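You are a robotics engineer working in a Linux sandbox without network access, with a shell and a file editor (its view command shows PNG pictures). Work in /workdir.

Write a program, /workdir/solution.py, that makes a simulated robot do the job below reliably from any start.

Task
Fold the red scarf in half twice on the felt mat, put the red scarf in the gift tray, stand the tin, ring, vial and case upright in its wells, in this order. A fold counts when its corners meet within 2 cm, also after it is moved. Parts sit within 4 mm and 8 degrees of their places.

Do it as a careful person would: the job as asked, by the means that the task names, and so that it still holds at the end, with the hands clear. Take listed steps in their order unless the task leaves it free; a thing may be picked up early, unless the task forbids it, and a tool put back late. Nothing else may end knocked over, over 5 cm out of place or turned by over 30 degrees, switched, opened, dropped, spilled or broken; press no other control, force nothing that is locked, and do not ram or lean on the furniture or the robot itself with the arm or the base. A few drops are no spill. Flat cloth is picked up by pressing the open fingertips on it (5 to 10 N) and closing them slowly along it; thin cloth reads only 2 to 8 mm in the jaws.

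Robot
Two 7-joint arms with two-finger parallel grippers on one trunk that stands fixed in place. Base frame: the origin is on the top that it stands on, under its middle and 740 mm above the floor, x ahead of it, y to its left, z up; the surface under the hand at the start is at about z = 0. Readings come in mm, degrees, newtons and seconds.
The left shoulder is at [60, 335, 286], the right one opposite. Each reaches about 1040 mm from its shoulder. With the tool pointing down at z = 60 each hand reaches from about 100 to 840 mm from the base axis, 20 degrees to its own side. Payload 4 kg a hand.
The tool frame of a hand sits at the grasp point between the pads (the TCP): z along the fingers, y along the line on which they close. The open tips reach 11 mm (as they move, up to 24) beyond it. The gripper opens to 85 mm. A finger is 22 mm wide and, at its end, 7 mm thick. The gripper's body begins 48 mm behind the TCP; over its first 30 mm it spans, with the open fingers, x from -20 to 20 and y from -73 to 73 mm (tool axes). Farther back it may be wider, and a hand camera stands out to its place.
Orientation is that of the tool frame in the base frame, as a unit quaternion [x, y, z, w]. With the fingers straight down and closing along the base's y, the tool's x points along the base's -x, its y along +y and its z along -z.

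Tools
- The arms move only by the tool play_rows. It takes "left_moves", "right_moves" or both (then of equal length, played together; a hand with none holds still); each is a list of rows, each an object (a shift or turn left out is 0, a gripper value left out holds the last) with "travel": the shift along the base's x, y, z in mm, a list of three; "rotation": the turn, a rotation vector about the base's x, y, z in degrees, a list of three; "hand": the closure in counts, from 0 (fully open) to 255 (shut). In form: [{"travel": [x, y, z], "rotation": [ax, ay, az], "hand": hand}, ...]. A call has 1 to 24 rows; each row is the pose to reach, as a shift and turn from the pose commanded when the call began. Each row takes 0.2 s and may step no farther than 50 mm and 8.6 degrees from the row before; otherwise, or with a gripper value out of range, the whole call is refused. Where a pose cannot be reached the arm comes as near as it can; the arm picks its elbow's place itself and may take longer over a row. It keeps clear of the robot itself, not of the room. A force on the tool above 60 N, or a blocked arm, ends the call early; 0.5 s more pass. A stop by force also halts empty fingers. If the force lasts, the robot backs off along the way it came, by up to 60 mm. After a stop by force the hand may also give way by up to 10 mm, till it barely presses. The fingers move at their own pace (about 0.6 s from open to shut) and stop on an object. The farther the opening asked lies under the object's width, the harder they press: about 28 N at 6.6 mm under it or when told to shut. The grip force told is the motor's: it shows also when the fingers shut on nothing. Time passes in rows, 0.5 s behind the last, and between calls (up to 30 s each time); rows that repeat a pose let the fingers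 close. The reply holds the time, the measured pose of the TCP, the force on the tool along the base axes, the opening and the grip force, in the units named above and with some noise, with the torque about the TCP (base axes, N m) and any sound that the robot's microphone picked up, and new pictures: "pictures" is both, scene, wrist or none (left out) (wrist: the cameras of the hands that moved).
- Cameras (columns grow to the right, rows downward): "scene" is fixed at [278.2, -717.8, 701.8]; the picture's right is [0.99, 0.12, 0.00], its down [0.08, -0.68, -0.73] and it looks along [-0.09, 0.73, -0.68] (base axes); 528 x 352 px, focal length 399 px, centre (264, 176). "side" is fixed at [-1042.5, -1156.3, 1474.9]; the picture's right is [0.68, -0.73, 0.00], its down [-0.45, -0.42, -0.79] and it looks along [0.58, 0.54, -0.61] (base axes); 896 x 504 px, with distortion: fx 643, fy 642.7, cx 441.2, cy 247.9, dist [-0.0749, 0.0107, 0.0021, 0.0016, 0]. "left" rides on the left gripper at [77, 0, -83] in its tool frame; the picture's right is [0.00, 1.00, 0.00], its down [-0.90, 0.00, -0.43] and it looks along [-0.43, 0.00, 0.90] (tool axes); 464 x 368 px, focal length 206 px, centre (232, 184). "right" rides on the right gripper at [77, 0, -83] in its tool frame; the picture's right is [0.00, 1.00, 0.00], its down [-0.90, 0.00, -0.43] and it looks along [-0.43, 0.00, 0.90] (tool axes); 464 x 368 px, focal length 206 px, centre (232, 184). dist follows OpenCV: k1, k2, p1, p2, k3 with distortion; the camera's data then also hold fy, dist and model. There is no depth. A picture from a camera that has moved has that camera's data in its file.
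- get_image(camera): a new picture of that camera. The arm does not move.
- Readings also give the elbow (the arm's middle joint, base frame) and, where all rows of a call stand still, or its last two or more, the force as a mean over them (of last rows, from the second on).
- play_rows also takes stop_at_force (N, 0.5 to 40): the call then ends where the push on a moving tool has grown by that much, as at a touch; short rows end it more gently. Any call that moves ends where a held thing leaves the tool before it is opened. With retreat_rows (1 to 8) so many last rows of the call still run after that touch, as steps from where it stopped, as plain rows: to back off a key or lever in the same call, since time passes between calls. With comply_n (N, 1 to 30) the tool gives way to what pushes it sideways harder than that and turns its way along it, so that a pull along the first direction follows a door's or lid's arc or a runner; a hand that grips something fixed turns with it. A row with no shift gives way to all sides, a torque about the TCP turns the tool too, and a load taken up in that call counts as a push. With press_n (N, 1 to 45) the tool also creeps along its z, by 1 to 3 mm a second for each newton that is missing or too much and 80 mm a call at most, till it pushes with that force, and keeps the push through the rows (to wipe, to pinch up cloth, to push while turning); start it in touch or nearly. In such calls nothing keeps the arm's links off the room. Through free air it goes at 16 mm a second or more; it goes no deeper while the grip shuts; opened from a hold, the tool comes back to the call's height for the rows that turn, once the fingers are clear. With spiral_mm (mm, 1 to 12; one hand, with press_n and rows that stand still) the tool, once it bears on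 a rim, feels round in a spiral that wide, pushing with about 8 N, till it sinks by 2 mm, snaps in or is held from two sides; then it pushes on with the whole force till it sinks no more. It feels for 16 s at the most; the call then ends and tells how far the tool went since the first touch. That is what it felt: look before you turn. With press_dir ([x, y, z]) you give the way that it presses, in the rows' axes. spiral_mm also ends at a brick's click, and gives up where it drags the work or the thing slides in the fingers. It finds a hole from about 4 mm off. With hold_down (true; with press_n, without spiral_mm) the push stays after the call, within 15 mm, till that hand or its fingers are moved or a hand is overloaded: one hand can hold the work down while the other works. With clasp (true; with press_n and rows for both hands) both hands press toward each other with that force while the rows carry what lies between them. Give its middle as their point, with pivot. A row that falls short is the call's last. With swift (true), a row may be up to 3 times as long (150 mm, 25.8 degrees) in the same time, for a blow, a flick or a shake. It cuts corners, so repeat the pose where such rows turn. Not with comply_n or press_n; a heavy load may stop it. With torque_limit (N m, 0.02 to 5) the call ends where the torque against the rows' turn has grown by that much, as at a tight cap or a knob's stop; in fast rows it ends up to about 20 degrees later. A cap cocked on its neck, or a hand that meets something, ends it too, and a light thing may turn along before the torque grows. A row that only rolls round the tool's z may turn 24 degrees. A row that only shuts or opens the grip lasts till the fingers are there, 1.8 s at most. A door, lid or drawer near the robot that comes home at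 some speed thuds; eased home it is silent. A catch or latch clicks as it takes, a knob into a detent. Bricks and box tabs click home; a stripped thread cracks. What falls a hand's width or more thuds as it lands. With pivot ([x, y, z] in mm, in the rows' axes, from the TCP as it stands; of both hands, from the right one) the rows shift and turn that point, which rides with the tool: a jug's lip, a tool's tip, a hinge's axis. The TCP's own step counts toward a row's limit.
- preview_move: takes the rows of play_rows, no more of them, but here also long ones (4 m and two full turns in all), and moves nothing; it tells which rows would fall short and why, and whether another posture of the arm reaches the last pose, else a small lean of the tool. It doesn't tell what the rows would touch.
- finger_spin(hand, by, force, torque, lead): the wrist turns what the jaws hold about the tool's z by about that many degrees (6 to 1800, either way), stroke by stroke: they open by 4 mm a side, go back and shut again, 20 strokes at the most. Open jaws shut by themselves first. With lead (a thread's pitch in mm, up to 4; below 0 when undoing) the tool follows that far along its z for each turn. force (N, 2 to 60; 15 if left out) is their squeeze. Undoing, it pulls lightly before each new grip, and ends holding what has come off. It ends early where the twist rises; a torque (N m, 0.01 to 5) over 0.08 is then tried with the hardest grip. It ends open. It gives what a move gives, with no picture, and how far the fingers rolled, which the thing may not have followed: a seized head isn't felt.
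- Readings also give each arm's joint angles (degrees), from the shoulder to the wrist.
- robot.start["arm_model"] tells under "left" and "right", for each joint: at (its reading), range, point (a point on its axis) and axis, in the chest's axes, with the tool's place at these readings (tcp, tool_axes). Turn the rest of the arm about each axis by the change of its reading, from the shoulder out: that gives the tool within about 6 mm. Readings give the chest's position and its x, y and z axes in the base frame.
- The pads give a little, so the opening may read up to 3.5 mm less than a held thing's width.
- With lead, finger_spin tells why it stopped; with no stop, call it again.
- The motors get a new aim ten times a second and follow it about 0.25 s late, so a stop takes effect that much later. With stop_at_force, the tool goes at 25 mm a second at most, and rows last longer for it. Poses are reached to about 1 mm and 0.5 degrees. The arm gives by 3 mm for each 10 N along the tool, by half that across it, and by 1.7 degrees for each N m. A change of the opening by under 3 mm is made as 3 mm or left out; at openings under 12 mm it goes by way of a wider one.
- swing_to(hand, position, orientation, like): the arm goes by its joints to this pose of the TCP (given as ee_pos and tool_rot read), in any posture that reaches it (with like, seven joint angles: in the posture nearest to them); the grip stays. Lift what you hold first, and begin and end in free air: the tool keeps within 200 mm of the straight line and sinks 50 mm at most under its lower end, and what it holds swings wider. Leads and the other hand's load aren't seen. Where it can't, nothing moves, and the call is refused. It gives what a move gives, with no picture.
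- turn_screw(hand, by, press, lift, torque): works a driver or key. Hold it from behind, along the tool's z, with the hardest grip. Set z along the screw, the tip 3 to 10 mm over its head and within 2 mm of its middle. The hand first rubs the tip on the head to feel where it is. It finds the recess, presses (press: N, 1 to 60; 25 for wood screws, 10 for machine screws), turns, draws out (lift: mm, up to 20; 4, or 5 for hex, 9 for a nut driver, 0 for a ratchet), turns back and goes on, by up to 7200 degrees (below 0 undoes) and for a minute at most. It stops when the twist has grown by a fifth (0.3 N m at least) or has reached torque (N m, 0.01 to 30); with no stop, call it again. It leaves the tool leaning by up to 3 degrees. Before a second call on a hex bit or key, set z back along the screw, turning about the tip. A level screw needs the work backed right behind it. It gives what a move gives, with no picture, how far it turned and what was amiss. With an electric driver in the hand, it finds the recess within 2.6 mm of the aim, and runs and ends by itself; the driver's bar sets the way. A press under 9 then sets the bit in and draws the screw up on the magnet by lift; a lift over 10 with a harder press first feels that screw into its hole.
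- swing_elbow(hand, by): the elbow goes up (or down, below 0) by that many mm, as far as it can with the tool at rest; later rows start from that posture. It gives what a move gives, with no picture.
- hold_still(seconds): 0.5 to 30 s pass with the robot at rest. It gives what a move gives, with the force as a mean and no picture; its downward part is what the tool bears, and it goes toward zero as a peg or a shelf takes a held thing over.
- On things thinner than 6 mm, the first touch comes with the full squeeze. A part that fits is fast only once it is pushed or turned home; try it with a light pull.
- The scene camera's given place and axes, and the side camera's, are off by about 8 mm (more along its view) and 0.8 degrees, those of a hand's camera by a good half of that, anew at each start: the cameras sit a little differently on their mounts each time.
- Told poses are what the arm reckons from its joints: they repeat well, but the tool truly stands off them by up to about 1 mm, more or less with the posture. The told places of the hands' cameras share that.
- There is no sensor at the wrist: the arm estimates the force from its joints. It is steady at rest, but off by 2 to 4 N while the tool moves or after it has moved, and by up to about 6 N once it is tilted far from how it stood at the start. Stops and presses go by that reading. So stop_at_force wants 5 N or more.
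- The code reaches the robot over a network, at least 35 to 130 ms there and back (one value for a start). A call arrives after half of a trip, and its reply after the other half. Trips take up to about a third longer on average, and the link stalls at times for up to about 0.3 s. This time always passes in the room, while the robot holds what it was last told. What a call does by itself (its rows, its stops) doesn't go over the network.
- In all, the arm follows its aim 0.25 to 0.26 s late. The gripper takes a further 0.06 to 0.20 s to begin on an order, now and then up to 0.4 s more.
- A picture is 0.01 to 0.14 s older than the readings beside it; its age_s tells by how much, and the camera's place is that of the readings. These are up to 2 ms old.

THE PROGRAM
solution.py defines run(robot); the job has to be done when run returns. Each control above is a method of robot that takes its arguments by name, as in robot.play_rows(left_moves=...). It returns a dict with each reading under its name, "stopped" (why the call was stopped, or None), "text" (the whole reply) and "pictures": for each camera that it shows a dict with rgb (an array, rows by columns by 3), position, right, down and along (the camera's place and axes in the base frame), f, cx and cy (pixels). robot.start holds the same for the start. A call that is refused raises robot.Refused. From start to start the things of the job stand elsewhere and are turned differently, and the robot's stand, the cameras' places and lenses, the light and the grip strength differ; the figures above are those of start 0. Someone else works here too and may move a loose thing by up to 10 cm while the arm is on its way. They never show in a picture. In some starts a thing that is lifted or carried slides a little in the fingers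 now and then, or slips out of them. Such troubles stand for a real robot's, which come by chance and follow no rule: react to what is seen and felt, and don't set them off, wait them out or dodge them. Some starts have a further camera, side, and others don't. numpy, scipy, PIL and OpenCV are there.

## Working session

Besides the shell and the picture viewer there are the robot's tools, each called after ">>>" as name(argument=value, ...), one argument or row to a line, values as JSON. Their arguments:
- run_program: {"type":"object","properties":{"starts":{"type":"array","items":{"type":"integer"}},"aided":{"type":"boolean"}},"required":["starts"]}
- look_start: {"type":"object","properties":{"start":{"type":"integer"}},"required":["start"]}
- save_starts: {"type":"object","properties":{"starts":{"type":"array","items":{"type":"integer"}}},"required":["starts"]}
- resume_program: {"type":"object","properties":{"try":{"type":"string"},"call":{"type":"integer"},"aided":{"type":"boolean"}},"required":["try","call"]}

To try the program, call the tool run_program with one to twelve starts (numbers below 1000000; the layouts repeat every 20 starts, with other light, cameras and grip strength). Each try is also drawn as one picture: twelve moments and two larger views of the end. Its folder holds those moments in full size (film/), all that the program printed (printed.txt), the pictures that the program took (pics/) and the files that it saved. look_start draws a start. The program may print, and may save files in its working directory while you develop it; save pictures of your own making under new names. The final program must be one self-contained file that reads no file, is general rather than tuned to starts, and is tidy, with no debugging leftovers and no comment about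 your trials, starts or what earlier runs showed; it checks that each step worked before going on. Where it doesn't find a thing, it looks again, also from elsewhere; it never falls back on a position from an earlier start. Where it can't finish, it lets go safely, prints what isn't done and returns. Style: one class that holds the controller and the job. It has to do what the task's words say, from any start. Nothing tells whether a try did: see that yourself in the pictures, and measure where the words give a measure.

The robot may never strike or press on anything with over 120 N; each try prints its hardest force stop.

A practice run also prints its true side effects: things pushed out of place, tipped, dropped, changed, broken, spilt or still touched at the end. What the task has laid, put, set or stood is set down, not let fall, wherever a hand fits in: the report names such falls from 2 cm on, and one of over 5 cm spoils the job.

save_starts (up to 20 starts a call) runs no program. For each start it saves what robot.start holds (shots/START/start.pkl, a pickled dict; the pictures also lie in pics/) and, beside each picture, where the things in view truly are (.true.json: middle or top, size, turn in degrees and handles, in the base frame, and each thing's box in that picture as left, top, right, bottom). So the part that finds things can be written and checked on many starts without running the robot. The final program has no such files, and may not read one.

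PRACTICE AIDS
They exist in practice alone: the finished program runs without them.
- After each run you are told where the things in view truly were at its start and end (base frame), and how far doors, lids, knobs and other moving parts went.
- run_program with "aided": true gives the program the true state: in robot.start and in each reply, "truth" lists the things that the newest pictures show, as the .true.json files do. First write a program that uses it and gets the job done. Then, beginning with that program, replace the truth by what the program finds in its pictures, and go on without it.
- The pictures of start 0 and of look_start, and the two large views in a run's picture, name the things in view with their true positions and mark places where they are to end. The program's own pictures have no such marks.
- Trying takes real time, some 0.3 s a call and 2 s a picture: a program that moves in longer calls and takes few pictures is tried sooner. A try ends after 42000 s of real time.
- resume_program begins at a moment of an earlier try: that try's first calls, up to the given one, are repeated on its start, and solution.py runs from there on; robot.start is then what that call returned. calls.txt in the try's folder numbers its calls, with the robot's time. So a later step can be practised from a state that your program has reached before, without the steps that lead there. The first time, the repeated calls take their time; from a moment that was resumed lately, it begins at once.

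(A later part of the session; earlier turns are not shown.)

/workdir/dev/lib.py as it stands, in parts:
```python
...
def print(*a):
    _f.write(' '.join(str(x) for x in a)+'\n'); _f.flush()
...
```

>>> run_program(
  starts=[1000,1001,1002,1003,1004,1005,1006,1007,1008,1009,1012,1015],
)

```text
start 1000: the program ran to its end; ended at 350 s after 184 calls; force stops 0; side effects: none; picture: runs/209_start1000/film.png
truly, at the start (base frame, mm): red scarf middle [400.0, 353.0, 3.0], its own corners [[220.0, 533.0, 3.0], [220.0, 173.0, 3.0], [580.0, 173.0, 3.0], [580.0, 533.0, 3.0]], 100% lying open; felt mat top [460.0, 373.0, 3.0], turned 90.0 degrees; gift tray top [292.0, -37.0, 4.0], turned 90.0 degrees; hair pin tin middle [81.0, -224.0, 13.0], turned -163.0 degrees; wooden scarf ring middle [187.0, -309.0, 13.0], turned 4.0 degrees; glitter vial middle [101.0, -143.0, 21.0], turned -26.0 degrees; brooch case middle [392.0, -306.0, 15.0], turned -133.0 degrees; small wicker basket middle [504.0, -78.0, 20.0], turned -91.0 degrees; gift tray middle [292.0, -77.0, 15.0], turned -90.0 degrees; bare hair stick middle [232.0, -446.0, 22.0], turned -90.0 degrees
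truly, at the end (base frame, mm): red scarf middle [293.0, -43.0, 11.0], its own corners [[218.0, -124.0, 12.0], [218.0, -117.0, 4.0], [211.0, -120.0, 7.0], [213.0, -117.0, 7.0]], 20% lying open; felt mat top [460.0, 373.0, 3.0], turned 90.0 degrees; gift tray top [293.0, -39.0, 4.0], turned 90.0 degrees; hair pin tin middle [368.0, -185.0, 21.0], turned 107.0 degrees; wooden scarf ring middle [310.0, -185.0, 21.0], turned -11.0 degrees; glitter vial middle [266.0, -185.0, 29.0], turned -115.0 degrees; brooch case middle [216.0, -185.0, 23.0], turned -180.0 degrees; gift tray middle [293.0, -79.0, 15.0], turned -90.0 degrees; small wicker basket middle [505.0, -74.0, 20.0], turned -92.0 degrees; bare hair stick middle [232.0, -446.0, 22.0], turned -90.0 degrees; bare hair stick middle [232.0, -484.0, 22.0], turned -90.0 degrees; stick rest middle [210.0, -485.0, 11.0], turned -90.0 degrees; folded teal t-shirt middle [345.0, 768.0, 31.0], turned -89.0 degrees; bare hair stick middle [232.0, -522.0, 22.0], turned -90.0 degrees; folded teal t-shirt middle [355.0, 772.0, 10.0], turned -91.0 degrees
The scarf lies folded in the tray and the four parts stand in their wells.

start 1001: the program ran to its end; ended at 800 s after 446 calls; force stops 0; side effects: none; picture: runs/209_start1001/film.png
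truly, at the start (base frame, mm): red scarf middle [400.0, 353.0, 3.0], its own corners [[220.0, 533.0, 3.0], [220.0, 173.0, 3.0], [580.0, 173.0, 3.0], [580.0, 533.0, 3.0]], 100% lying open; felt mat top [460.0, 373.0, 3.0], turned 90.0 degrees; gift tray top [292.0, -38.0, 4.0], turned 90.0 degrees; hair pin tin middle [217.0, -318.0, 13.0], turned 50.0 degrees; wooden scarf ring middle [302.0, -302.0, 13.0], turned -33.0 degrees; glitter vial middle [503.0, -315.0, 21.0], turned 84.0 degrees; brooch case middle [396.0, -309.0, 15.0], turned -169.0 degrees; small wicker basket middle [566.0, -109.0, 20.0], turned -74.0 degrees; gift tray middle [292.0, -78.0, 15.0], turned -90.0 degrees; bare hair stick middle [232.0, -447.0, 22.0], turned -90.0 degrees; bare hair stick middle [232.0, -485.0, 22.0], turned -90.0 degrees; stick rest middle [210.0, -485.0, 11.0], turned -90.0 degrees
truly, at the end (base frame, mm): red scarf middle [277.0, -48.0, 10.0], its own corners [[204.0, -129.0, 23.0], [201.0, -124.0, 4.0], [196.0, -122.0, 6.0], [193.0, -115.0, 5.0]], 20% lying open; felt mat top [460.0, 373.0, 3.0], turned 90.0 degrees; gift tray top [292.0, -37.0, 4.0], turned 90.0 degrees; hair pin tin middle [367.0, -184.0, 21.0], turned 35.0 degrees; wooden scarf ring middle [300.0, -288.0, 16.0], turned -15.0 degrees; glitter vial middle [503.0, -315.0, 21.0], turned 84.0 degrees; brooch case middle [396.0, -309.0, 15.0], turned -169.0 degrees; bare hair stick middle [232.0, -447.0, 22.0], turned -90.0 degrees; bare hair stick middle [232.0, -485.0, 22.0], turned -90.0 degrees; bare hair stick middle [232.0, -523.0, 22.0], turned -90.0 degrees; stick rest middle [210.0, -485.0, 11.0], turned -90.0 degrees; pearl bead middle [210.0, -630.0, 11.0], turned -90.0 degrees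; pearl bead middle [260.0, -630.0, 11.0], turned -90.0 degrees; spacer bead middle [160.0, -630.0, 8.0], turned -90.0 degrees; bead tray middle [210.0, -730.0, 5.0], turned -90.0 degrees; gift tray middle [292.0, -77.0, 15.0], turned -90.0 degrees
Stopped: the ring is not in sight. Not done: ring, vial, case.

start 1002: the program ran to its end; ended at 330 s after 181 calls; force stops 0; side effects: none; picture: runs/209_start1002/film.png
truly, at the start (base frame, mm): red scarf middle [400.0, 153.0, 3.0], its own corners [[220.0, 333.0, 3.0], [220.0, -27.0, 3.0], [580.0, -27.0, 3.0], [580.0, 333.0, 3.0]], 100% lying open; felt mat top [460.0, 173.0, 3.0], turned 90.0 degrees; gift tray top [292.0, -238.0, 4.0], turned 90.0 degrees; hair pin tin middle [545.0, -533.0, 13.0], turned -57.0 degrees; wooden scarf ring middle [162.0, -542.0, 13.0], turned -142.0 degrees; glitter vial middle [369.0, -502.0, 21.0], turned 82.0 degrees; brooch case middle [301.0, -531.0, 15.0], turned -171.0 degrees; hair stick pattern card middle [619.0, -845.0, 133.0], turned -90.0 degrees; bare hair stick middle [232.0, -647.0, 22.0], turned -90.0 degrees; bare hair stick middle [232.0, -685.0, 22.0], turned -90.0 degrees; bare hair stick middle [232.0, -723.0, 22.0], turned -90.0 degrees; small wicker basket middle [531.0, -291.0, 20.0], turned -88.0 degrees; stick rest middle [210.0, -685.0, 11.0], turned -90.0 degrees; gift tray middle [292.0, -278.0, 15.0], turned -90.0 degrees
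truly, at the end (base frame, mm): red scarf middle [286.0, -244.0, 10.0], its own corners [[211.0, -327.0, 17.0], [214.0, -322.0, 7.0], [212.0, -324.0, 12.0], [206.0, -319.0, 14.0]], 20% lying open; felt mat top [460.0, 173.0, 3.0], turned 90.0 degrees; gift tray top [293.0, -238.0, 4.0], turned 90.0 degrees; hair pin tin middle [368.0, -384.0, 21.0], turned -146.0 degrees; wooden scarf ring middle [309.0, -385.0, 21.0], turned -68.0 degrees; glitter vial middle [266.0, -385.0, 29.0], turned -8.0 degrees; brooch case middle [217.0, -385.0, 23.0], turned -90.0 degrees; gift tray middle [293.0, -278.0, 15.0], turned -90.0 degrees; small wicker basket middle [530.0, -283.0, 20.0], turned -89.0 degrees; bare hair stick middle [232.0, -647.0, 22.0], turned -90.0 degrees; bare hair stick middle [232.0, -685.0, 22.0], turned -90.0 degrees; stick rest middle [210.0, -685.0, 11.0], turned -90.0 degrees; folded teal t-shirt middle [345.0, 568.0, 31.0], turned -89.0 degrees; bare hair stick middle [232.0, -723.0, 22.0], turned -90.0 degrees; folded teal t-shirt middle [355.0, 572.0, 10.0], turned -91.0 degrees
The scarf lies folded in the tray and the four parts stand in their wells.

start 1003: the program ran to its end; ended at 466 s after 248 calls; force stops 0; side effects: none; picture: runs/209_start1003/film.png
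truly, at the start (base frame, mm): red scarf middle [400.0, 353.0, 3.0], its own corners [[220.0, 533.0, 3.0], [220.0, 173.0, 3.0], [580.0, 173.0, 3.0], [580.0, 533.0, 3.0]], 100% lying open; felt mat top [460.0, 373.0, 3.0], turned 90.0 degrees; gift tray top [292.0, -37.0, 4.0], turned 90.0 degrees; hair pin tin middle [21.0, -241.0, 13.0], turned 1.0 degrees; wooden scarf ring middle [322.0, -288.0, 13.0], turned 91.0 degrees; glitter vial middle [374.0, -270.0, 21.0], turned -58.0 degrees; brooch case middle [108.0, -138.0, 15.0], turned 102.0 degrees; small wicker basket middle [523.0, -125.0, 20.0], turned -90.0 degrees; gift tray middle [292.0, -77.0, 15.0], turned -90.0 degrees; bare hair stick middle [232.0, -446.0, 22.0], turned -90.0 degrees
truly, at the end (base frame, mm): red scarf middle [291.0, -34.0, 11.0], its own corners [[224.0, -127.0, 8.0], [216.0, -114.0, 4.0], [210.0, -113.0, 5.0], [237.0, -80.0, 11.0]], 21% lying open; felt mat top [460.0, 373.0, 3.0], turned 90.0 degrees; gift tray top [291.0, -33.0, 4.0], turned 89.0 degrees; hair pin tin middle [362.0, -181.0, 21.0], turned -126.0 degrees; wooden scarf ring middle [307.0, -180.0, 21.0], turned 0.0 degrees; glitter vial middle [263.0, -179.0, 29.0], turned -147.0 degrees; brooch case middle [213.0, -179.0, 23.0], turned 0.0 degrees; gift tray middle [291.0, -73.0, 15.0], turned -91.0 degrees; small wicker basket middle [523.0, -125.0, 20.0], turned -90.0 degrees; bare hair stick middle [232.0, -446.0, 22.0], turned -90.0 degrees; bare hair stick middle [232.0, -484.0, 22.0], turned -90.0 degrees; stick rest middle [210.0, -485.0, 11.0], turned -90.0 degrees; folded teal t-shirt middle [345.0, 768.0, 31.0], turned -89.0 degrees; bare hair stick middle [232.0, -522.0, 22.0], turned -90.0 degrees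; folded teal t-shirt middle [355.0, 772.0, 10.0], turned -91.0 degrees
The scarf lies folded in the tray and the four parts stand in their wells.

start 1004: the program ran to its end; ended at 373 s after 201 calls; force stops 0; side effects: none; picture: runs/209_start1004/film.png
truly, at the start (base frame, mm): red scarf middle [400.0, 53.0, 3.0], its own corners [[220.0, 233.0, 3.0], [220.0, -127.0, 3.0], [580.0, -127.0, 3.0], [580.0, 233.0, 3.0]], 100% lying open; felt mat top [460.0, 73.0, 3.0], turned 90.0 degrees; gift tray top [292.0, -337.0, 4.0], turned 90.0 degrees; hair pin tin middle [566.0, -609.0, 13.0], turned 148.0 degrees; wooden scarf ring middle [144.0, -638.0, 13.0], turned 179.0 degrees; glitter vial middle [202.0, -559.0, 21.0], turned -104.0 degrees; brooch case middle [487.0, -625.0, 15.0], turned 161.0 degrees; bare hair stick middle [232.0, -784.0, 22.0], turned -90.0 degrees; bare hair stick middle [232.0, -746.0, 22.0], turned -90.0 degrees; bare hair stick middle [232.0, -822.0, 22.0], turned -90.0 degrees; stick rest middle [210.0, -785.0, 11.0], turned -90.0 degrees; pearl bead middle [210.0, -930.0, 11.0], turned -90.0 degrees; pearl bead middle [260.0, -930.0, 11.0], turned -90.0 degrees; spacer bead middle [160.0, -930.0, 8.0], turned -90.0 degrees; bead tray middle [210.0, -1030.0, 5.0], turned -90.0 degrees; small wicker basket middle [498.0, -390.0, 20.0], turned -91.0 degrees
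truly, at the end (base frame, mm): red scarf middle [306.0, -340.0, 14.0], its own corners [[232.0, -421.0, 7.0], [232.0, -421.0, 5.0], [230.0, -414.0, 8.0], [231.0, -410.0, 10.0]], 20% lying open; felt mat top [460.0, 73.0, 3.0], turned 90.0 degrees; gift tray top [297.0, -337.0, 4.0], turned 88.0 degrees; hair pin tin middle [367.0, -486.0, 21.0], turned 87.0 degrees; wooden scarf ring middle [308.0, -485.0, 21.0], turned -109.0 degrees; glitter vial middle [264.0, -483.0, 29.0], turned 165.0 degrees; brooch case middle [215.0, -482.0, 23.0], turned 88.0 degrees; gift tray middle [295.0, -377.0, 15.0], turned -92.0 degrees; small wicker basket middle [498.0, -390.0, 20.0], turned -91.0 degrees; bare hair stick middle [232.0, -746.0, 22.0], turned -90.0 degrees; folded teal t-shirt middle [345.0, 468.0, 31.0], turned -89.0 degrees; bare hair stick middle [232.0, -784.0, 22.0], turned -90.0 degrees; folded teal t-shirt middle [355.0, 472.0, 10.0], turned -91.0 degrees; stick rest middle [210.0, -785.0, 11.0], turned -90.0 degrees; bare hair stick middle [232.0, -822.0, 22.0], turned -90.0 degrees
The scarf lies folded in the tray and the four parts stand in their wells.

start 1005: the program ran to its end; ended at 342 s after 188 calls; force stops 0; side effects: none; picture: runs/209_start1005/film.png
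truly, at the start (base frame, mm): red scarf middle [400.0, 353.0, 3.0], its own corners [[220.0, 533.0, 3.0], [220.0, 173.0, 3.0], [580.0, 173.0, 3.0], [580.0, 533.0, 3.0]], 100% lying open; felt mat top [460.0, 373.0, 3.0], turned 90.0 degrees; gift tray top [292.0, -38.0, 4.0], turned 90.0 degrees; hair pin tin middle [571.0, -370.0, 13.0], turned -5.0 degrees; wooden scarf ring middle [125.0, -100.0, 13.0], turned -146.0 degrees; glitter vial middle [258.0, -361.0, 21.0], turned -35.0 degrees; brooch case middle [419.0, -350.0, 15.0], turned 14.0 degrees; small wicker basket middle [527.0, -110.0, 20.0], turned -92.0 degrees; gift tray middle [292.0, -78.0, 15.0], turned -90.0 degrees; hair stick pattern card middle [619.0, -645.0, 133.0], turned -90.0 degrees; bare hair stick middle [232.0, -447.0, 22.0], turned -90.0 degrees
truly, at the end (base frame, mm): red scarf middle [293.0, -46.0, 13.0], its own corners [[219.0, -130.0, 6.0], [217.0, -118.0, 4.0], [209.0, -115.0, 4.0], [219.0, -121.0, 6.0]], 20% lying open; felt mat top [460.0, 373.0, 3.0], turned 90.0 degrees; gift tray top [292.0, -39.0, 4.0], turned 90.0 degrees; hair pin tin middle [367.0, -186.0, 21.0], turned -96.0 degrees; wooden scarf ring middle [309.0, -186.0, 21.0], turned 124.0 degrees; glitter vial middle [265.0, -186.0, 29.0], turned -20.0 degrees; brooch case middle [215.0, -186.0, 23.0], turned -91.0 degrees; gift tray middle [292.0, -79.0, 15.0], turned -90.0 degrees; small wicker basket middle [530.0, -112.0, 20.0], turned -93.0 degrees; bare hair stick middle [232.0, -447.0, 22.0], turned -90.0 degrees; bare hair stick middle [232.0, -485.0, 22.0], turned -90.0 degrees; stick rest middle [210.0, -485.0, 11.0], turned -90.0 degrees; folded teal t-shirt middle [345.0, 768.0, 31.0], turned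 -89.0 degrees; bare hair stick middle [232.0, -523.0, 22.0], turned -90.0 degrees; folded teal t-shirt middle [355.0, 772.0, 10.0], turned -91.0 degrees
The scarf lies folded in the tray and the four parts stand in their wells.

start 1006: the program ran to its end; ended at 353 s after 190 calls; force stops 0; side effects: none; picture: runs/209_start1006/film.png
truly, at the start (base frame, mm): red scarf middle [400.0, -47.0, 3.0], its own corners [[220.0, 133.0, 3.0], [220.0, -227.0, 3.0], [580.0, -227.0, 3.0], [580.0, 133.0, 3.0]], 100% lying open; felt mat top [460.0, -27.0, 3.0], turned 90.0 degrees; gift tray top [292.0, -438.0, 4.0], turned 90.0 degrees; hair pin tin middle [269.0, -767.0, 13.0], turned 86.0 degrees; wooden scarf ring middle [412.0, -722.0, 13.0], turned 141.0 degrees; glitter vial middle [91.0, -730.0, 21.0], turned -140.0 degrees; brooch case middle [123.0, -661.0, 15.0], turned 90.0 degrees; bare hair stick middle [232.0, -847.0, 22.0], turned -90.0 degrees; bare hair stick middle [232.0, -885.0, 22.0], turned -90.0 degrees; stick rest middle [210.0, -885.0, 11.0], turned -90.0 degrees; bare hair stick middle [232.0, -923.0, 22.0], turned -90.0 degrees; spacer bead middle [160.0, -1030.0, 8.0], turned -90.0 degrees; pearl bead middle [210.0, -1030.0, 11.0], turned -90.0 degrees; pearl bead middle [260.0, -1030.0, 11.0], turned -90.0 degrees; folded teal t-shirt middle [345.0, 368.0, 31.0], turned -89.0 degrees
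truly, at the end (base frame, mm): red scarf middle [286.0, -439.0, 12.0], its own corners [[208.0, -524.0, 10.0], [214.0, -519.0, 4.0], [212.0, -519.0, 5.0], [209.0, -515.0, 5.0]], 20% lying open; felt mat top [460.0, -27.0, 3.0], turned 90.0 degrees; gift tray top [292.0, -438.0, 4.0], turned 90.0 degrees; hair pin tin middle [368.0, -585.0, 21.0], turned -3.0 degrees; wooden scarf ring middle [309.0, -585.0, 21.0], turned 50.0 degrees; glitter vial middle [265.0, -585.0, 29.0], turned -50.0 degrees; brooch case middle [216.0, -586.0, 23.0], turned 180.0 degrees; gift tray middle [292.0, -478.0, 15.0], turned -90.0 degrees; small wicker basket middle [496.0, -487.0, 20.0], turned -90.0 degrees; folded teal t-shirt middle [345.0, 368.0, 31.0], turned -89.0 degrees; bare hair stick middle [232.0, -847.0, 22.0], turned -90.0 degrees; folded teal t-shirt middle [355.0, 372.0, 10.0], turned -91.0 degrees; bare hair stick middle [232.0, -885.0, 22.0], turned -90.0 degrees; stick rest middle [210.0, -885.0, 11.0], turned -90.0 degrees; bare hair stick middle [232.0, -923.0, 22.0], turned -90.0 degrees
The scarf lies folded in the tray and the four parts stand in their wells.

start 1007: the program ran to its end; ended at 370 s after 193 calls; force stops 0; side effects: none; picture: runs/209_start1007/film.png
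truly, at the start (base frame, mm): red scarf middle [400.0, 353.0, 3.0], its own corners [[220.0, 533.0, 3.0], [220.0, 173.0, 3.0], [580.0, 173.0, 3.0], [580.0, 533.0, 3.0]], 100% lying open; felt mat top [460.0, 373.0, 3.0], turned 90.0 degrees; gift tray top [292.0, -37.0, 4.0], turned 90.0 degrees; hair pin tin middle [210.0, -329.0, 13.0], turned -32.0 degrees; wooden scarf ring middle [321.0, -326.0, 13.0], turned -25.0 degrees; glitter vial middle [134.0, -225.0, 21.0], turned 160.0 degrees; brooch case middle [548.0, -322.0, 15.0], turned -35.0 degrees; small wicker basket middle [529.0, -102.0, 20.0], turned -93.0 degrees; gift tray middle [292.0, -77.0, 15.0], turned -90.0 degrees; bare hair stick middle [232.0, -446.0, 22.0], turned -90.0 degrees; bare hair stick middle [232.0, -484.0, 22.0], turned -90.0 degrees; stick rest middle [210.0, -485.0, 11.0], turned -90.0 degrees
truly, at the end (base frame, mm): red scarf middle [290.0, -45.0, 12.0], its own corners [[211.0, -124.0, 16.0], [221.0, -125.0, 4.0], [211.0, -115.0, 4.0], [213.0, -117.0, 5.0]], 20% lying open; felt mat top [460.0, 373.0, 3.0], turned 90.0 degrees; gift tray top [293.0, -39.0, 4.0], turned 90.0 degrees; hair pin tin middle [367.0, -185.0, 21.0], turned -62.0 degrees; wooden scarf ring middle [310.0, -186.0, 21.0], turned -90.0 degrees; glitter vial middle [266.0, -185.0, 29.0], turned 85.0 degrees; brooch case middle [216.0, -185.0, 23.0], turned -90.0 degrees; gift tray middle [293.0, -79.0, 15.0], turned -90.0 degrees; small wicker basket middle [530.0, -103.0, 20.0], turned -94.0 degrees; bare hair stick middle [232.0, -446.0, 22.0], turned -90.0 degrees; bare hair stick middle [232.0, -484.0, 22.0], turned -90.0 degrees; stick rest middle [210.0, -485.0, 11.0], turned -90.0 degrees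; folded teal t-shirt middle [345.0, 768.0, 31.0], turned -89.0 degrees; bare hair stick middle [232.0, -522.0, 22.0], turned -90.0 degrees; folded teal t-shirt middle [355.0, 772.0, 10.0], turned -91.0 degrees
The scarf lies folded in the tray and the four parts stand in their wells.

start 1008: the program ran to its end; ended at 336 s after 182 calls; force stops 0; side effects: none; picture: runs/209_start1008/film.png
truly, at the start (base frame, mm): red scarf middle [400.0, 353.0, 3.0], its own corners [[220.0, 533.0, 3.0], [220.0, 173.0, 3.0], [580.0, 173.0, 3.0], [580.0, 533.0, 3.0]], 100% lying open; felt mat top [460.0, 373.0, 3.0], turned 90.0 degrees; gift tray top [292.0, -37.0, 4.0], turned 90.0 degrees; hair pin tin middle [267.0, -333.0, 13.0], turned -120.0 degrees; wooden scarf ring middle [85.0, -215.0, 13.0], turned -64.0 degrees; glitter vial middle [419.0, -371.0, 21.0], turned 118.0 degrees; brooch case middle [506.0, -316.0, 15.0], turned 105.0 degrees; small wicker basket middle [502.0, -87.0, 20.0], turned -92.0 degrees; gift tray middle [292.0, -77.0, 15.0], turned -90.0 degrees; bare hair stick middle [232.0, -446.0, 22.0], turned -90.0 degrees; bare hair stick middle [232.0, -484.0, 22.0], turned -90.0 degrees
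truly, at the end (base frame, mm): red scarf middle [296.0, -41.0, 12.0], its own corners [[207.0, -120.0, 22.0], [223.0, -114.0, 11.0], [225.0, -124.0, 16.0], [221.0, -117.0, 16.0]], 21% lying open; felt mat top [460.0, 373.0, 3.0], turned 90.0 degrees; gift tray top [292.0, -37.0, 4.0], turned 90.0 degrees; hair pin tin middle [367.0, -183.0, 21.0], turned -90.0 degrees; wooden scarf ring middle [309.0, -183.0, 21.0], turned -153.0 degrees; glitter vial middle [265.0, -183.0, 29.0], turned 28.0 degrees; brooch case middle [216.0, -183.0, 23.0], turned 0.0 degrees; gift tray middle [292.0, -77.0, 15.0], turned -90.0 degrees; small wicker basket middle [503.0, -81.0, 20.0], turned -94.0 degrees; bare hair stick middle [232.0, -446.0, 22.0], turned -90.0 degrees; bare hair stick middle [232.0, -484.0, 22.0], turned -90.0 degrees; stick rest middle [210.0, -485.0, 11.0], turned -90.0 degrees; folded teal t-shirt middle [345.0, 768.0, 31.0], turned -89.0 degrees; bare hair stick middle [232.0, -522.0, 22.0], turned -90.0 degrees; folded teal t-shirt middle [355.0, 772.0, 10.0], turned -91.0 degrees
The scarf lies folded in the tray and the four parts stand in their wells.

start 1009: the program ran to its end; ended at 352 s after 189 calls; force stops 0; side effects: none; picture: runs/209_start1009/film.png
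truly, at the start (base frame, mm): red scarf middle [350.0, -97.0, 3.0], its own corners [[170.0, 83.0, 3.0], [170.0, -277.0, 3.0], [530.0, -277.0, 3.0], [530.0, 83.0, 3.0]], 100% lying open; felt mat top [410.0, -77.0, 3.0], turned 90.0 degrees; gift tray top [242.0, -488.0, 4.0], turned 90.0 degrees; hair pin tin middle [11.0, -748.0, 13.0], turned 102.0 degrees; wooden scarf ring middle [230.0, -786.0, 13.0], turned 176.0 degrees; glitter vial middle [86.0, -677.0, 21.0], turned -39.0 degrees; brooch case middle [464.0, -746.0, 15.0], turned -91.0 degrees; bare hair stick middle [182.0, -897.0, 22.0], turned -90.0 degrees; bare hair stick middle [182.0, -935.0, 22.0], turned -90.0 degrees; stick rest middle [160.0, -935.0, 11.0], turned -90.0 degrees; bare hair stick middle [182.0, -973.0, 22.0], turned -90.0 degrees; spacer bead middle [110.0, -1080.0, 8.0], turned -90.0 degrees; pearl bead middle [160.0, -1080.0, 11.0], turned -90.0 degrees; gift tray middle [242.0, -528.0, 15.0], turned -90.0 degrees; pearl bead middle [210.0, -1080.0, 11.0], turned -90.0 degrees
truly, at the end (base frame, mm): red scarf middle [244.0, -492.0, 11.0], its own corners [[173.0, -579.0, 14.0], [166.0, -570.0, 5.0], [159.0, -569.0, 8.0], [176.0, -573.0, 10.0]], 21% lying open; felt mat top [410.0, -77.0, 3.0], turned 90.0 degrees; gift tray top [242.0, -488.0, 4.0], turned 90.0 degrees; hair pin tin middle [317.0, -636.0, 21.0], turned -169.0 degrees; wooden scarf ring middle [259.0, -636.0, 21.0], turned 86.0 degrees; glitter vial middle [214.0, -636.0, 29.0], turned 51.0 degrees; brooch case middle [165.0, -635.0, 23.0], turned 180.0 degrees; gift tray middle [242.0, -528.0, 15.0], turned -90.0 degrees; small wicker basket middle [462.0, -536.0, 20.0], turned -96.0 degrees; folded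 teal t-shirt middle [295.0, 318.0, 31.0], turned -89.0 degrees; bare hair stick middle [182.0, -897.0, 22.0], turned -90.0 degrees; folded teal t-shirt middle [305.0, 322.0, 10.0], turned -91.0 degrees; bare hair stick middle [182.0, -935.0, 22.0], turned -90.0 degrees; stick rest middle [160.0, -935.0, 11.0], turned -90.0 degrees; bare hair stick middle [182.0, -973.0, 22.0], turned -90.0 degrees; teal t-shirt middle [598.0, 402.0, 40.0], its own corners (two of the hem, then the upper outer ends) [[519.0, 397.0, 9.0], [591.0, 406.0, 9.0], [647.0, 303.0, 9.0], [543.0, 479.0, 9.0]], the middle of its top edge [682.0, 379.0, 13.0], 20% lying open
The scarf lies folded in the tray and the four parts stand in their wells.

start 1012: the program ran to its end; ended at 395 s after 194 calls; force stops 0; side effects: none; picture: runs/209_start1012/film.png
truly, at the start (base frame, mm): red scarf middle [350.0, 3.0, 3.0], its own corners [[170.0, 183.0, 3.0], [170.0, -177.0, 3.0], [530.0, -177.0, 3.0], [530.0, 183.0, 3.0]], 100% lying open; felt mat top [410.0, 23.0, 3.0], turned 90.0 degrees; gift tray top [242.0, -387.0, 4.0], turned 90.0 degrees; hair pin tin middle [75.0, -614.0, 13.0], turned 163.0 degrees; wooden scarf ring middle [369.0, -690.0, 13.0], turned 30.0 degrees; glitter vial middle [469.0, -695.0, 21.0], turned -77.0 degrees; brooch case middle [290.0, -664.0, 15.0], turned -11.0 degrees; bare hair stick middle [182.0, -796.0, 22.0], turned -90.0 degrees; bare hair stick middle [182.0, -834.0, 22.0], turned -90.0 degrees; bare hair stick middle [182.0, -872.0, 22.0], turned -90.0 degrees; stick rest middle [160.0, -835.0, 11.0], turned -90.0 degrees; pearl bead middle [210.0, -980.0, 11.0], turned -90.0 degrees; pearl bead middle [160.0, -980.0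, 11.0], turned -90.0 degrees; spacer bead middle [110.0, -980.0, 8.0], turned -90.0 degrees; bead tray middle [160.0, -1080.0, 5.0], turned -90.0 degrees; gift tray middle [242.0, -427.0, 15.0], turned -90.0 degrees
truly, at the end (base frame, mm): red scarf middle [244.0, -398.0, 10.0], its own corners [[160.0, -471.0, 7.0], [173.0, -470.0, 4.0], [165.0, -473.0, 4.0], [166.0, -470.0, 5.0]], 20% lying open; felt mat top [410.0, 23.0, 3.0], turned 90.0 degrees; gift tray top [245.0, -390.0, 4.0], turned 89.0 degrees; hair pin tin middle [318.0, -537.0, 21.0], turned -108.0 degrees; wooden scarf ring middle [261.0, -538.0, 21.0], turned -61.0 degrees; glitter vial middle [216.0, -535.0, 29.0], turned -167.0 degrees; brooch case middle [166.0, -536.0, 23.0], turned -90.0 degrees; gift tray middle [245.0, -430.0, 15.0], turned -91.0 degrees; small wicker basket middle [457.0, -438.0, 20.0], turned -92.0 degrees; bare hair stick middle [182.0, -796.0, 22.0], turned -90.0 degrees; folded teal t-shirt middle [295.0, 418.0, 31.0], turned -89.0 degrees; folded teal t-shirt middle [305.0, 422.0, 10.0], turned -91.0 degrees; bare hair stick middle [182.0, -834.0, 22.0], turned -90.0 degrees; stick rest middle [160.0, -835.0, 11.0], turned -90.0 degrees; bare hair stick middle [182.0, -872.0, 22.0], turned -90.0 degrees; teal t-shirt middle [598.0, 502.0, 40.0], its own corners (two of the hem, then the upper outer ends) [[519.0, 497.0, 9.0], [591.0, 506.0, 9.0], [647.0, 404.0, 9.0], [543.0, 579.0, 9.0]], the middle of its top edge [682.0, 480.0, 13.0], 20% lying open
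The scarf lies folded in the tray and the four parts stand in their wells.

start 1015: the program ran to its end; ended at 343 s after 191 calls; force stops 0; side effects: none; picture: runs/209_start1015/film.png
truly, at the start (base frame, mm): red scarf middle [350.0, 3.0, 3.0], its own corners [[170.0, 183.0, 3.0], [170.0, -177.0, 3.0], [530.0, -177.0, 3.0], [530.0, 183.0, 3.0]], 100% lying open; felt mat top [410.0, 23.0, 3.0], turned 90.0 degrees; gift tray top [242.0, -388.0, 4.0], turned 90.0 degrees; hair pin tin middle [44.0, -629.0, 13.0], turned 74.0 degrees; wooden scarf ring middle [260.0, -647.0, 13.0], turned -21.0 degrees; glitter vial middle [366.0, -710.0, 21.0], turned 144.0 degrees; brooch case middle [429.0, -690.0, 15.0], turned -3.0 degrees; bare hair stick middle [182.0, -797.0, 22.0], turned -90.0 degrees; bare hair stick middle [182.0, -835.0, 22.0], turned -90.0 degrees; bare hair stick middle [182.0, -873.0, 22.0], turned -90.0 degrees; stick rest middle [160.0, -835.0, 11.0], turned -90.0 degrees; pearl bead middle [210.0, -980.0, 11.0], turned -90.0 degrees; pearl bead middle [160.0, -980.0, 11.0], turned -90.0 degrees; spacer bead middle [110.0, -980.0, 8.0], turned -90.0 degrees; bead tray middle [160.0, -1080.0, 5.0], turned -90.0 degrees; gift tray middle [242.0, -428.0, 15.0], turned -90.0 degrees
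truly, at the end (base frame, mm): red scarf middle [237.0, -396.0, 10.0], its own corners [[154.0, -469.0, 6.0], [160.0, -456.0, 4.0], [156.0, -470.0, 4.0], [163.0, -469.0, 5.0]], 20% lying open; felt mat top [410.0, 23.0, 3.0], turned 90.0 degrees; gift tray top [243.0, -388.0, 4.0], turned 90.0 degrees; hair pin tin middle [318.0, -534.0, 21.0], turned 165.0 degrees; wooden scarf ring middle [260.0, -534.0, 21.0], turned -110.0 degrees; glitter vial middle [217.0, -535.0, 29.0], turned 55.0 degrees; brooch case middle [167.0, -534.0, 23.0], turned -90.0 degrees; gift tray middle [243.0, -428.0, 15.0], turned -90.0 degrees; small wicker basket middle [490.0, -453.0, 20.0], turned -93.0 degrees; bare hair stick middle [182.0, -797.0, 22.0], turned -90.0 degrees; folded teal t-shirt middle [295.0, 418.0, 31.0], turned -89.0 degrees; folded teal t-shirt middle [305.0, 422.0, 10.0], turned -91.0 degrees; bare hair stick middle [182.0, -835.0, 22.0], turned -90.0 degrees; stick rest middle [160.0, -835.0, 11.0], turned -90.0 degrees; bare hair stick middle [182.0, -873.0, 22.0], turned -90.0 degrees; teal t-shirt middle [598.0, 502.0, 40.0], its own corners (two of the hem, then the upper outer ends) [[519.0, 497.0, 9.0], [591.0, 506.0, 9.0], [647.0, 403.0, 9.0], [543.0, 579.0, 9.0]], the middle of its top edge [682.0, 479.0, 13.0], 20% lying open
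The scarf lies folded in the tray and the four parts stand in their wells.
```

```bash
cd /workdir; cp solution.py dev/final_209.py; cat > sp.py <<'E'
import sys,json,numpy as np
for a in sys.argv[1:]:
    C=np.array(json.loads(a),float); D=np.linalg.norm(C[:,None]-C,axis=2); print(round(D.max(),1),'pairs',round(max(D[0,1],D[1,2],D[2,3],D[0,3]),1),'xy',round(np.linalg.norm((C[:,None]-C)[...,:2],axis=2).max(),1))
E
python3 sp.py "[[218,-124,12],[218,-117,4],[211,-120,7],[213,-117,7]]" "[[204,-129,23],[201,-124,4],[196,-122,6],[193,-115,5]]" "[[211,-327,17],[214,-322,7],[212,-324,12],[206,-319,14]]" "[[232,-421,7],[232,-421,5],[230,-414,8],[231,-410,10]]" "[[219,-130,6],[217,-118,4],[209,-115,4],[219,-121,6]]" "[[208,-524,10],[214,-519,4],[212,-519,5],[209,-515,5]]" "[[211,-124,16],[221,-125,4],[211,-115,4],[213,-117,5]]" "[[207,-120,22],[223,-114,11],[225,-124,16],[221,-117,16]]" "[[173,-579,14],[166,-570,5],[159,-569,8],[176,-573,10]]" "[[160,-471,7],[173,-470,4],[165,-473,4],[166,-470,5]]" "[[154,-469,6],[160,-456,4],[156,-470,4],[163,-469,5]]"; ls runs/209_start1003/pics | grep png | tr '\n' ' '; sed -n '55,110p' runs/209_start1003/calls.txt | cut -c1-150; ls runs/209_start1001/pics | grep png | tr '\n' ' ' | cut -c1-900
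```

```text
10.6 pairs 10.6 xy 8.6
25.3 pairs 25.3 xy 17.8
11.6 pairs 11.6 xy 9.4
12.1 pairs 11.4 xy 11.0
18.1 pairs 12.3 xy 18.0
10.3 pairs 10.3 xy 9.1
15.7 pairs 15.7 xy 14.1
20.3 pairs 20.3 xy 18.4
18.2 pairs 17.6 xy 17.5
13.4 pairs 13.4 xy 13.0
14.6 pairs 14.6 xy 14.6
000_left.png 000_right.png 000_scene.png 000_side.png 009_left.png 010_right.png 013_left.png 016_left.png 018_left.png 021_left.png 025_right.png 027_right.png 030_right.png 032_right.png 043_left.png 044_right.png 055_left.png 068_right.png 083_right.png 093_right.png 119_right.png 122_right.png 124_right.png 127_right.png 130_right.png 132_right.png 135_right.png 138_right.png 140_right.png 142_right.png 145_right.png 147_right.png 152_right.png 164_right.png 166_right.png 169_right.png 171_right.png 177_right.png 181_right.png 189_right.png 191_right.png 195_right.png 197_right.png 202_right.png 206_right.png 214_right.png 216_right.png 220_right.png 222_right.png 227_right.png 233_right.png 236_right.png 239_right.png 241_right.png 246_right.png 249_right.png 257_right.png 259_right.png 262_right.png 265_right.png 270_right.png 274_right.png 283_right.png 285_right.png 55 113.0 s play_rows
56 118.5 s play_rows
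57 121.5 s play_rows
58 122.5 s play_rows
59 123.5 s play_rows
60 124.5 s play_rows
61 125.7 s play_rows
62 126.5 s play_rows
63 131.9 s play_rows
64 132.7 s play_rows
65 135.3 s play_rows
66 136.2 s play_rows
67 138.8 s play_rows
68 141.2 s play_rows
69 142.6 s play_rows
70 144.0 s play_rows
71 146.0 s play_rows
72 147.2 s play_rows
73 150.2 s play_rows
74 151.2 s play_rows
75 154.4 s play_rows
76 156.4 s play_rows
77 159.5 s play_rows
78 164.6 s play_rows
79 166.0 s play_rows
80 170.3 s play_rows
81 171.5 s play_rows
82 174.8 s play_rows
83 175.9 s play_rows
84 177.4 s play_rows
85 180.7 s play_rows
86 185.1 s play_rows
87 186.1 s play_rows
88 188.9 s play_rows
89 189.8 s play_rows
90 191.8 s play_rows
91 193.2 s play_rows
92 195.0 s play_rows
93 196.6 s play_rows
94 197.6 s play_rows
95 200.8 s play_rows
96 201.6 s play_rows
97 205.0 s play_rows
98 205.8 s play_rows
99 209.0 s play_rows
100 209.8 s play_rows
101 210.9 s play_rows
102 212.5 s play_rows
103 213.3 s play_rows
104 217.4 s play_rows
105 218.2 s play_rows
106 219.2 s play_rows
107 220.0 s play_rows
108 221.3 s play_rows
109 225.7 s play_rows
110 227.3 s play_rows
000_left.png 000_right.png 000_scene.png 000_side.png 009_left.png 010_right.png 013_left.png 016_left.png 018_left.png 021_left.png 025_right.png 027_right.png 030_right.png 033_right.png 044_left.png 045_right.png 057_right.png 071_right.png 081_right.png 108_right.png 110_right.png 113_right.png 116_right.png 119_right.png 121_right.png 126_right.png 131_right.png 139_right.png 141_right.png 144_right.png 146_right.png 152_right.png 159_right.png 162_right.png 165_right.png 168_right.png 170_right.png 172_right.png 175_right.png 177_right.png 179_right.png 183_right.png 185_right.png 187_right.png 189_right.png 191_right.png 194_right.png 197_right.png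 199_right.png 201_right.png 203_right.png 206_right.png 208_right.png 211_right.png 213_right.png 215_right.png 218_right.png 220_right.png 222_right.png 225_right.png 227_right.png 229_right.png 232_right.png 234_right.png 236_right.pn
```

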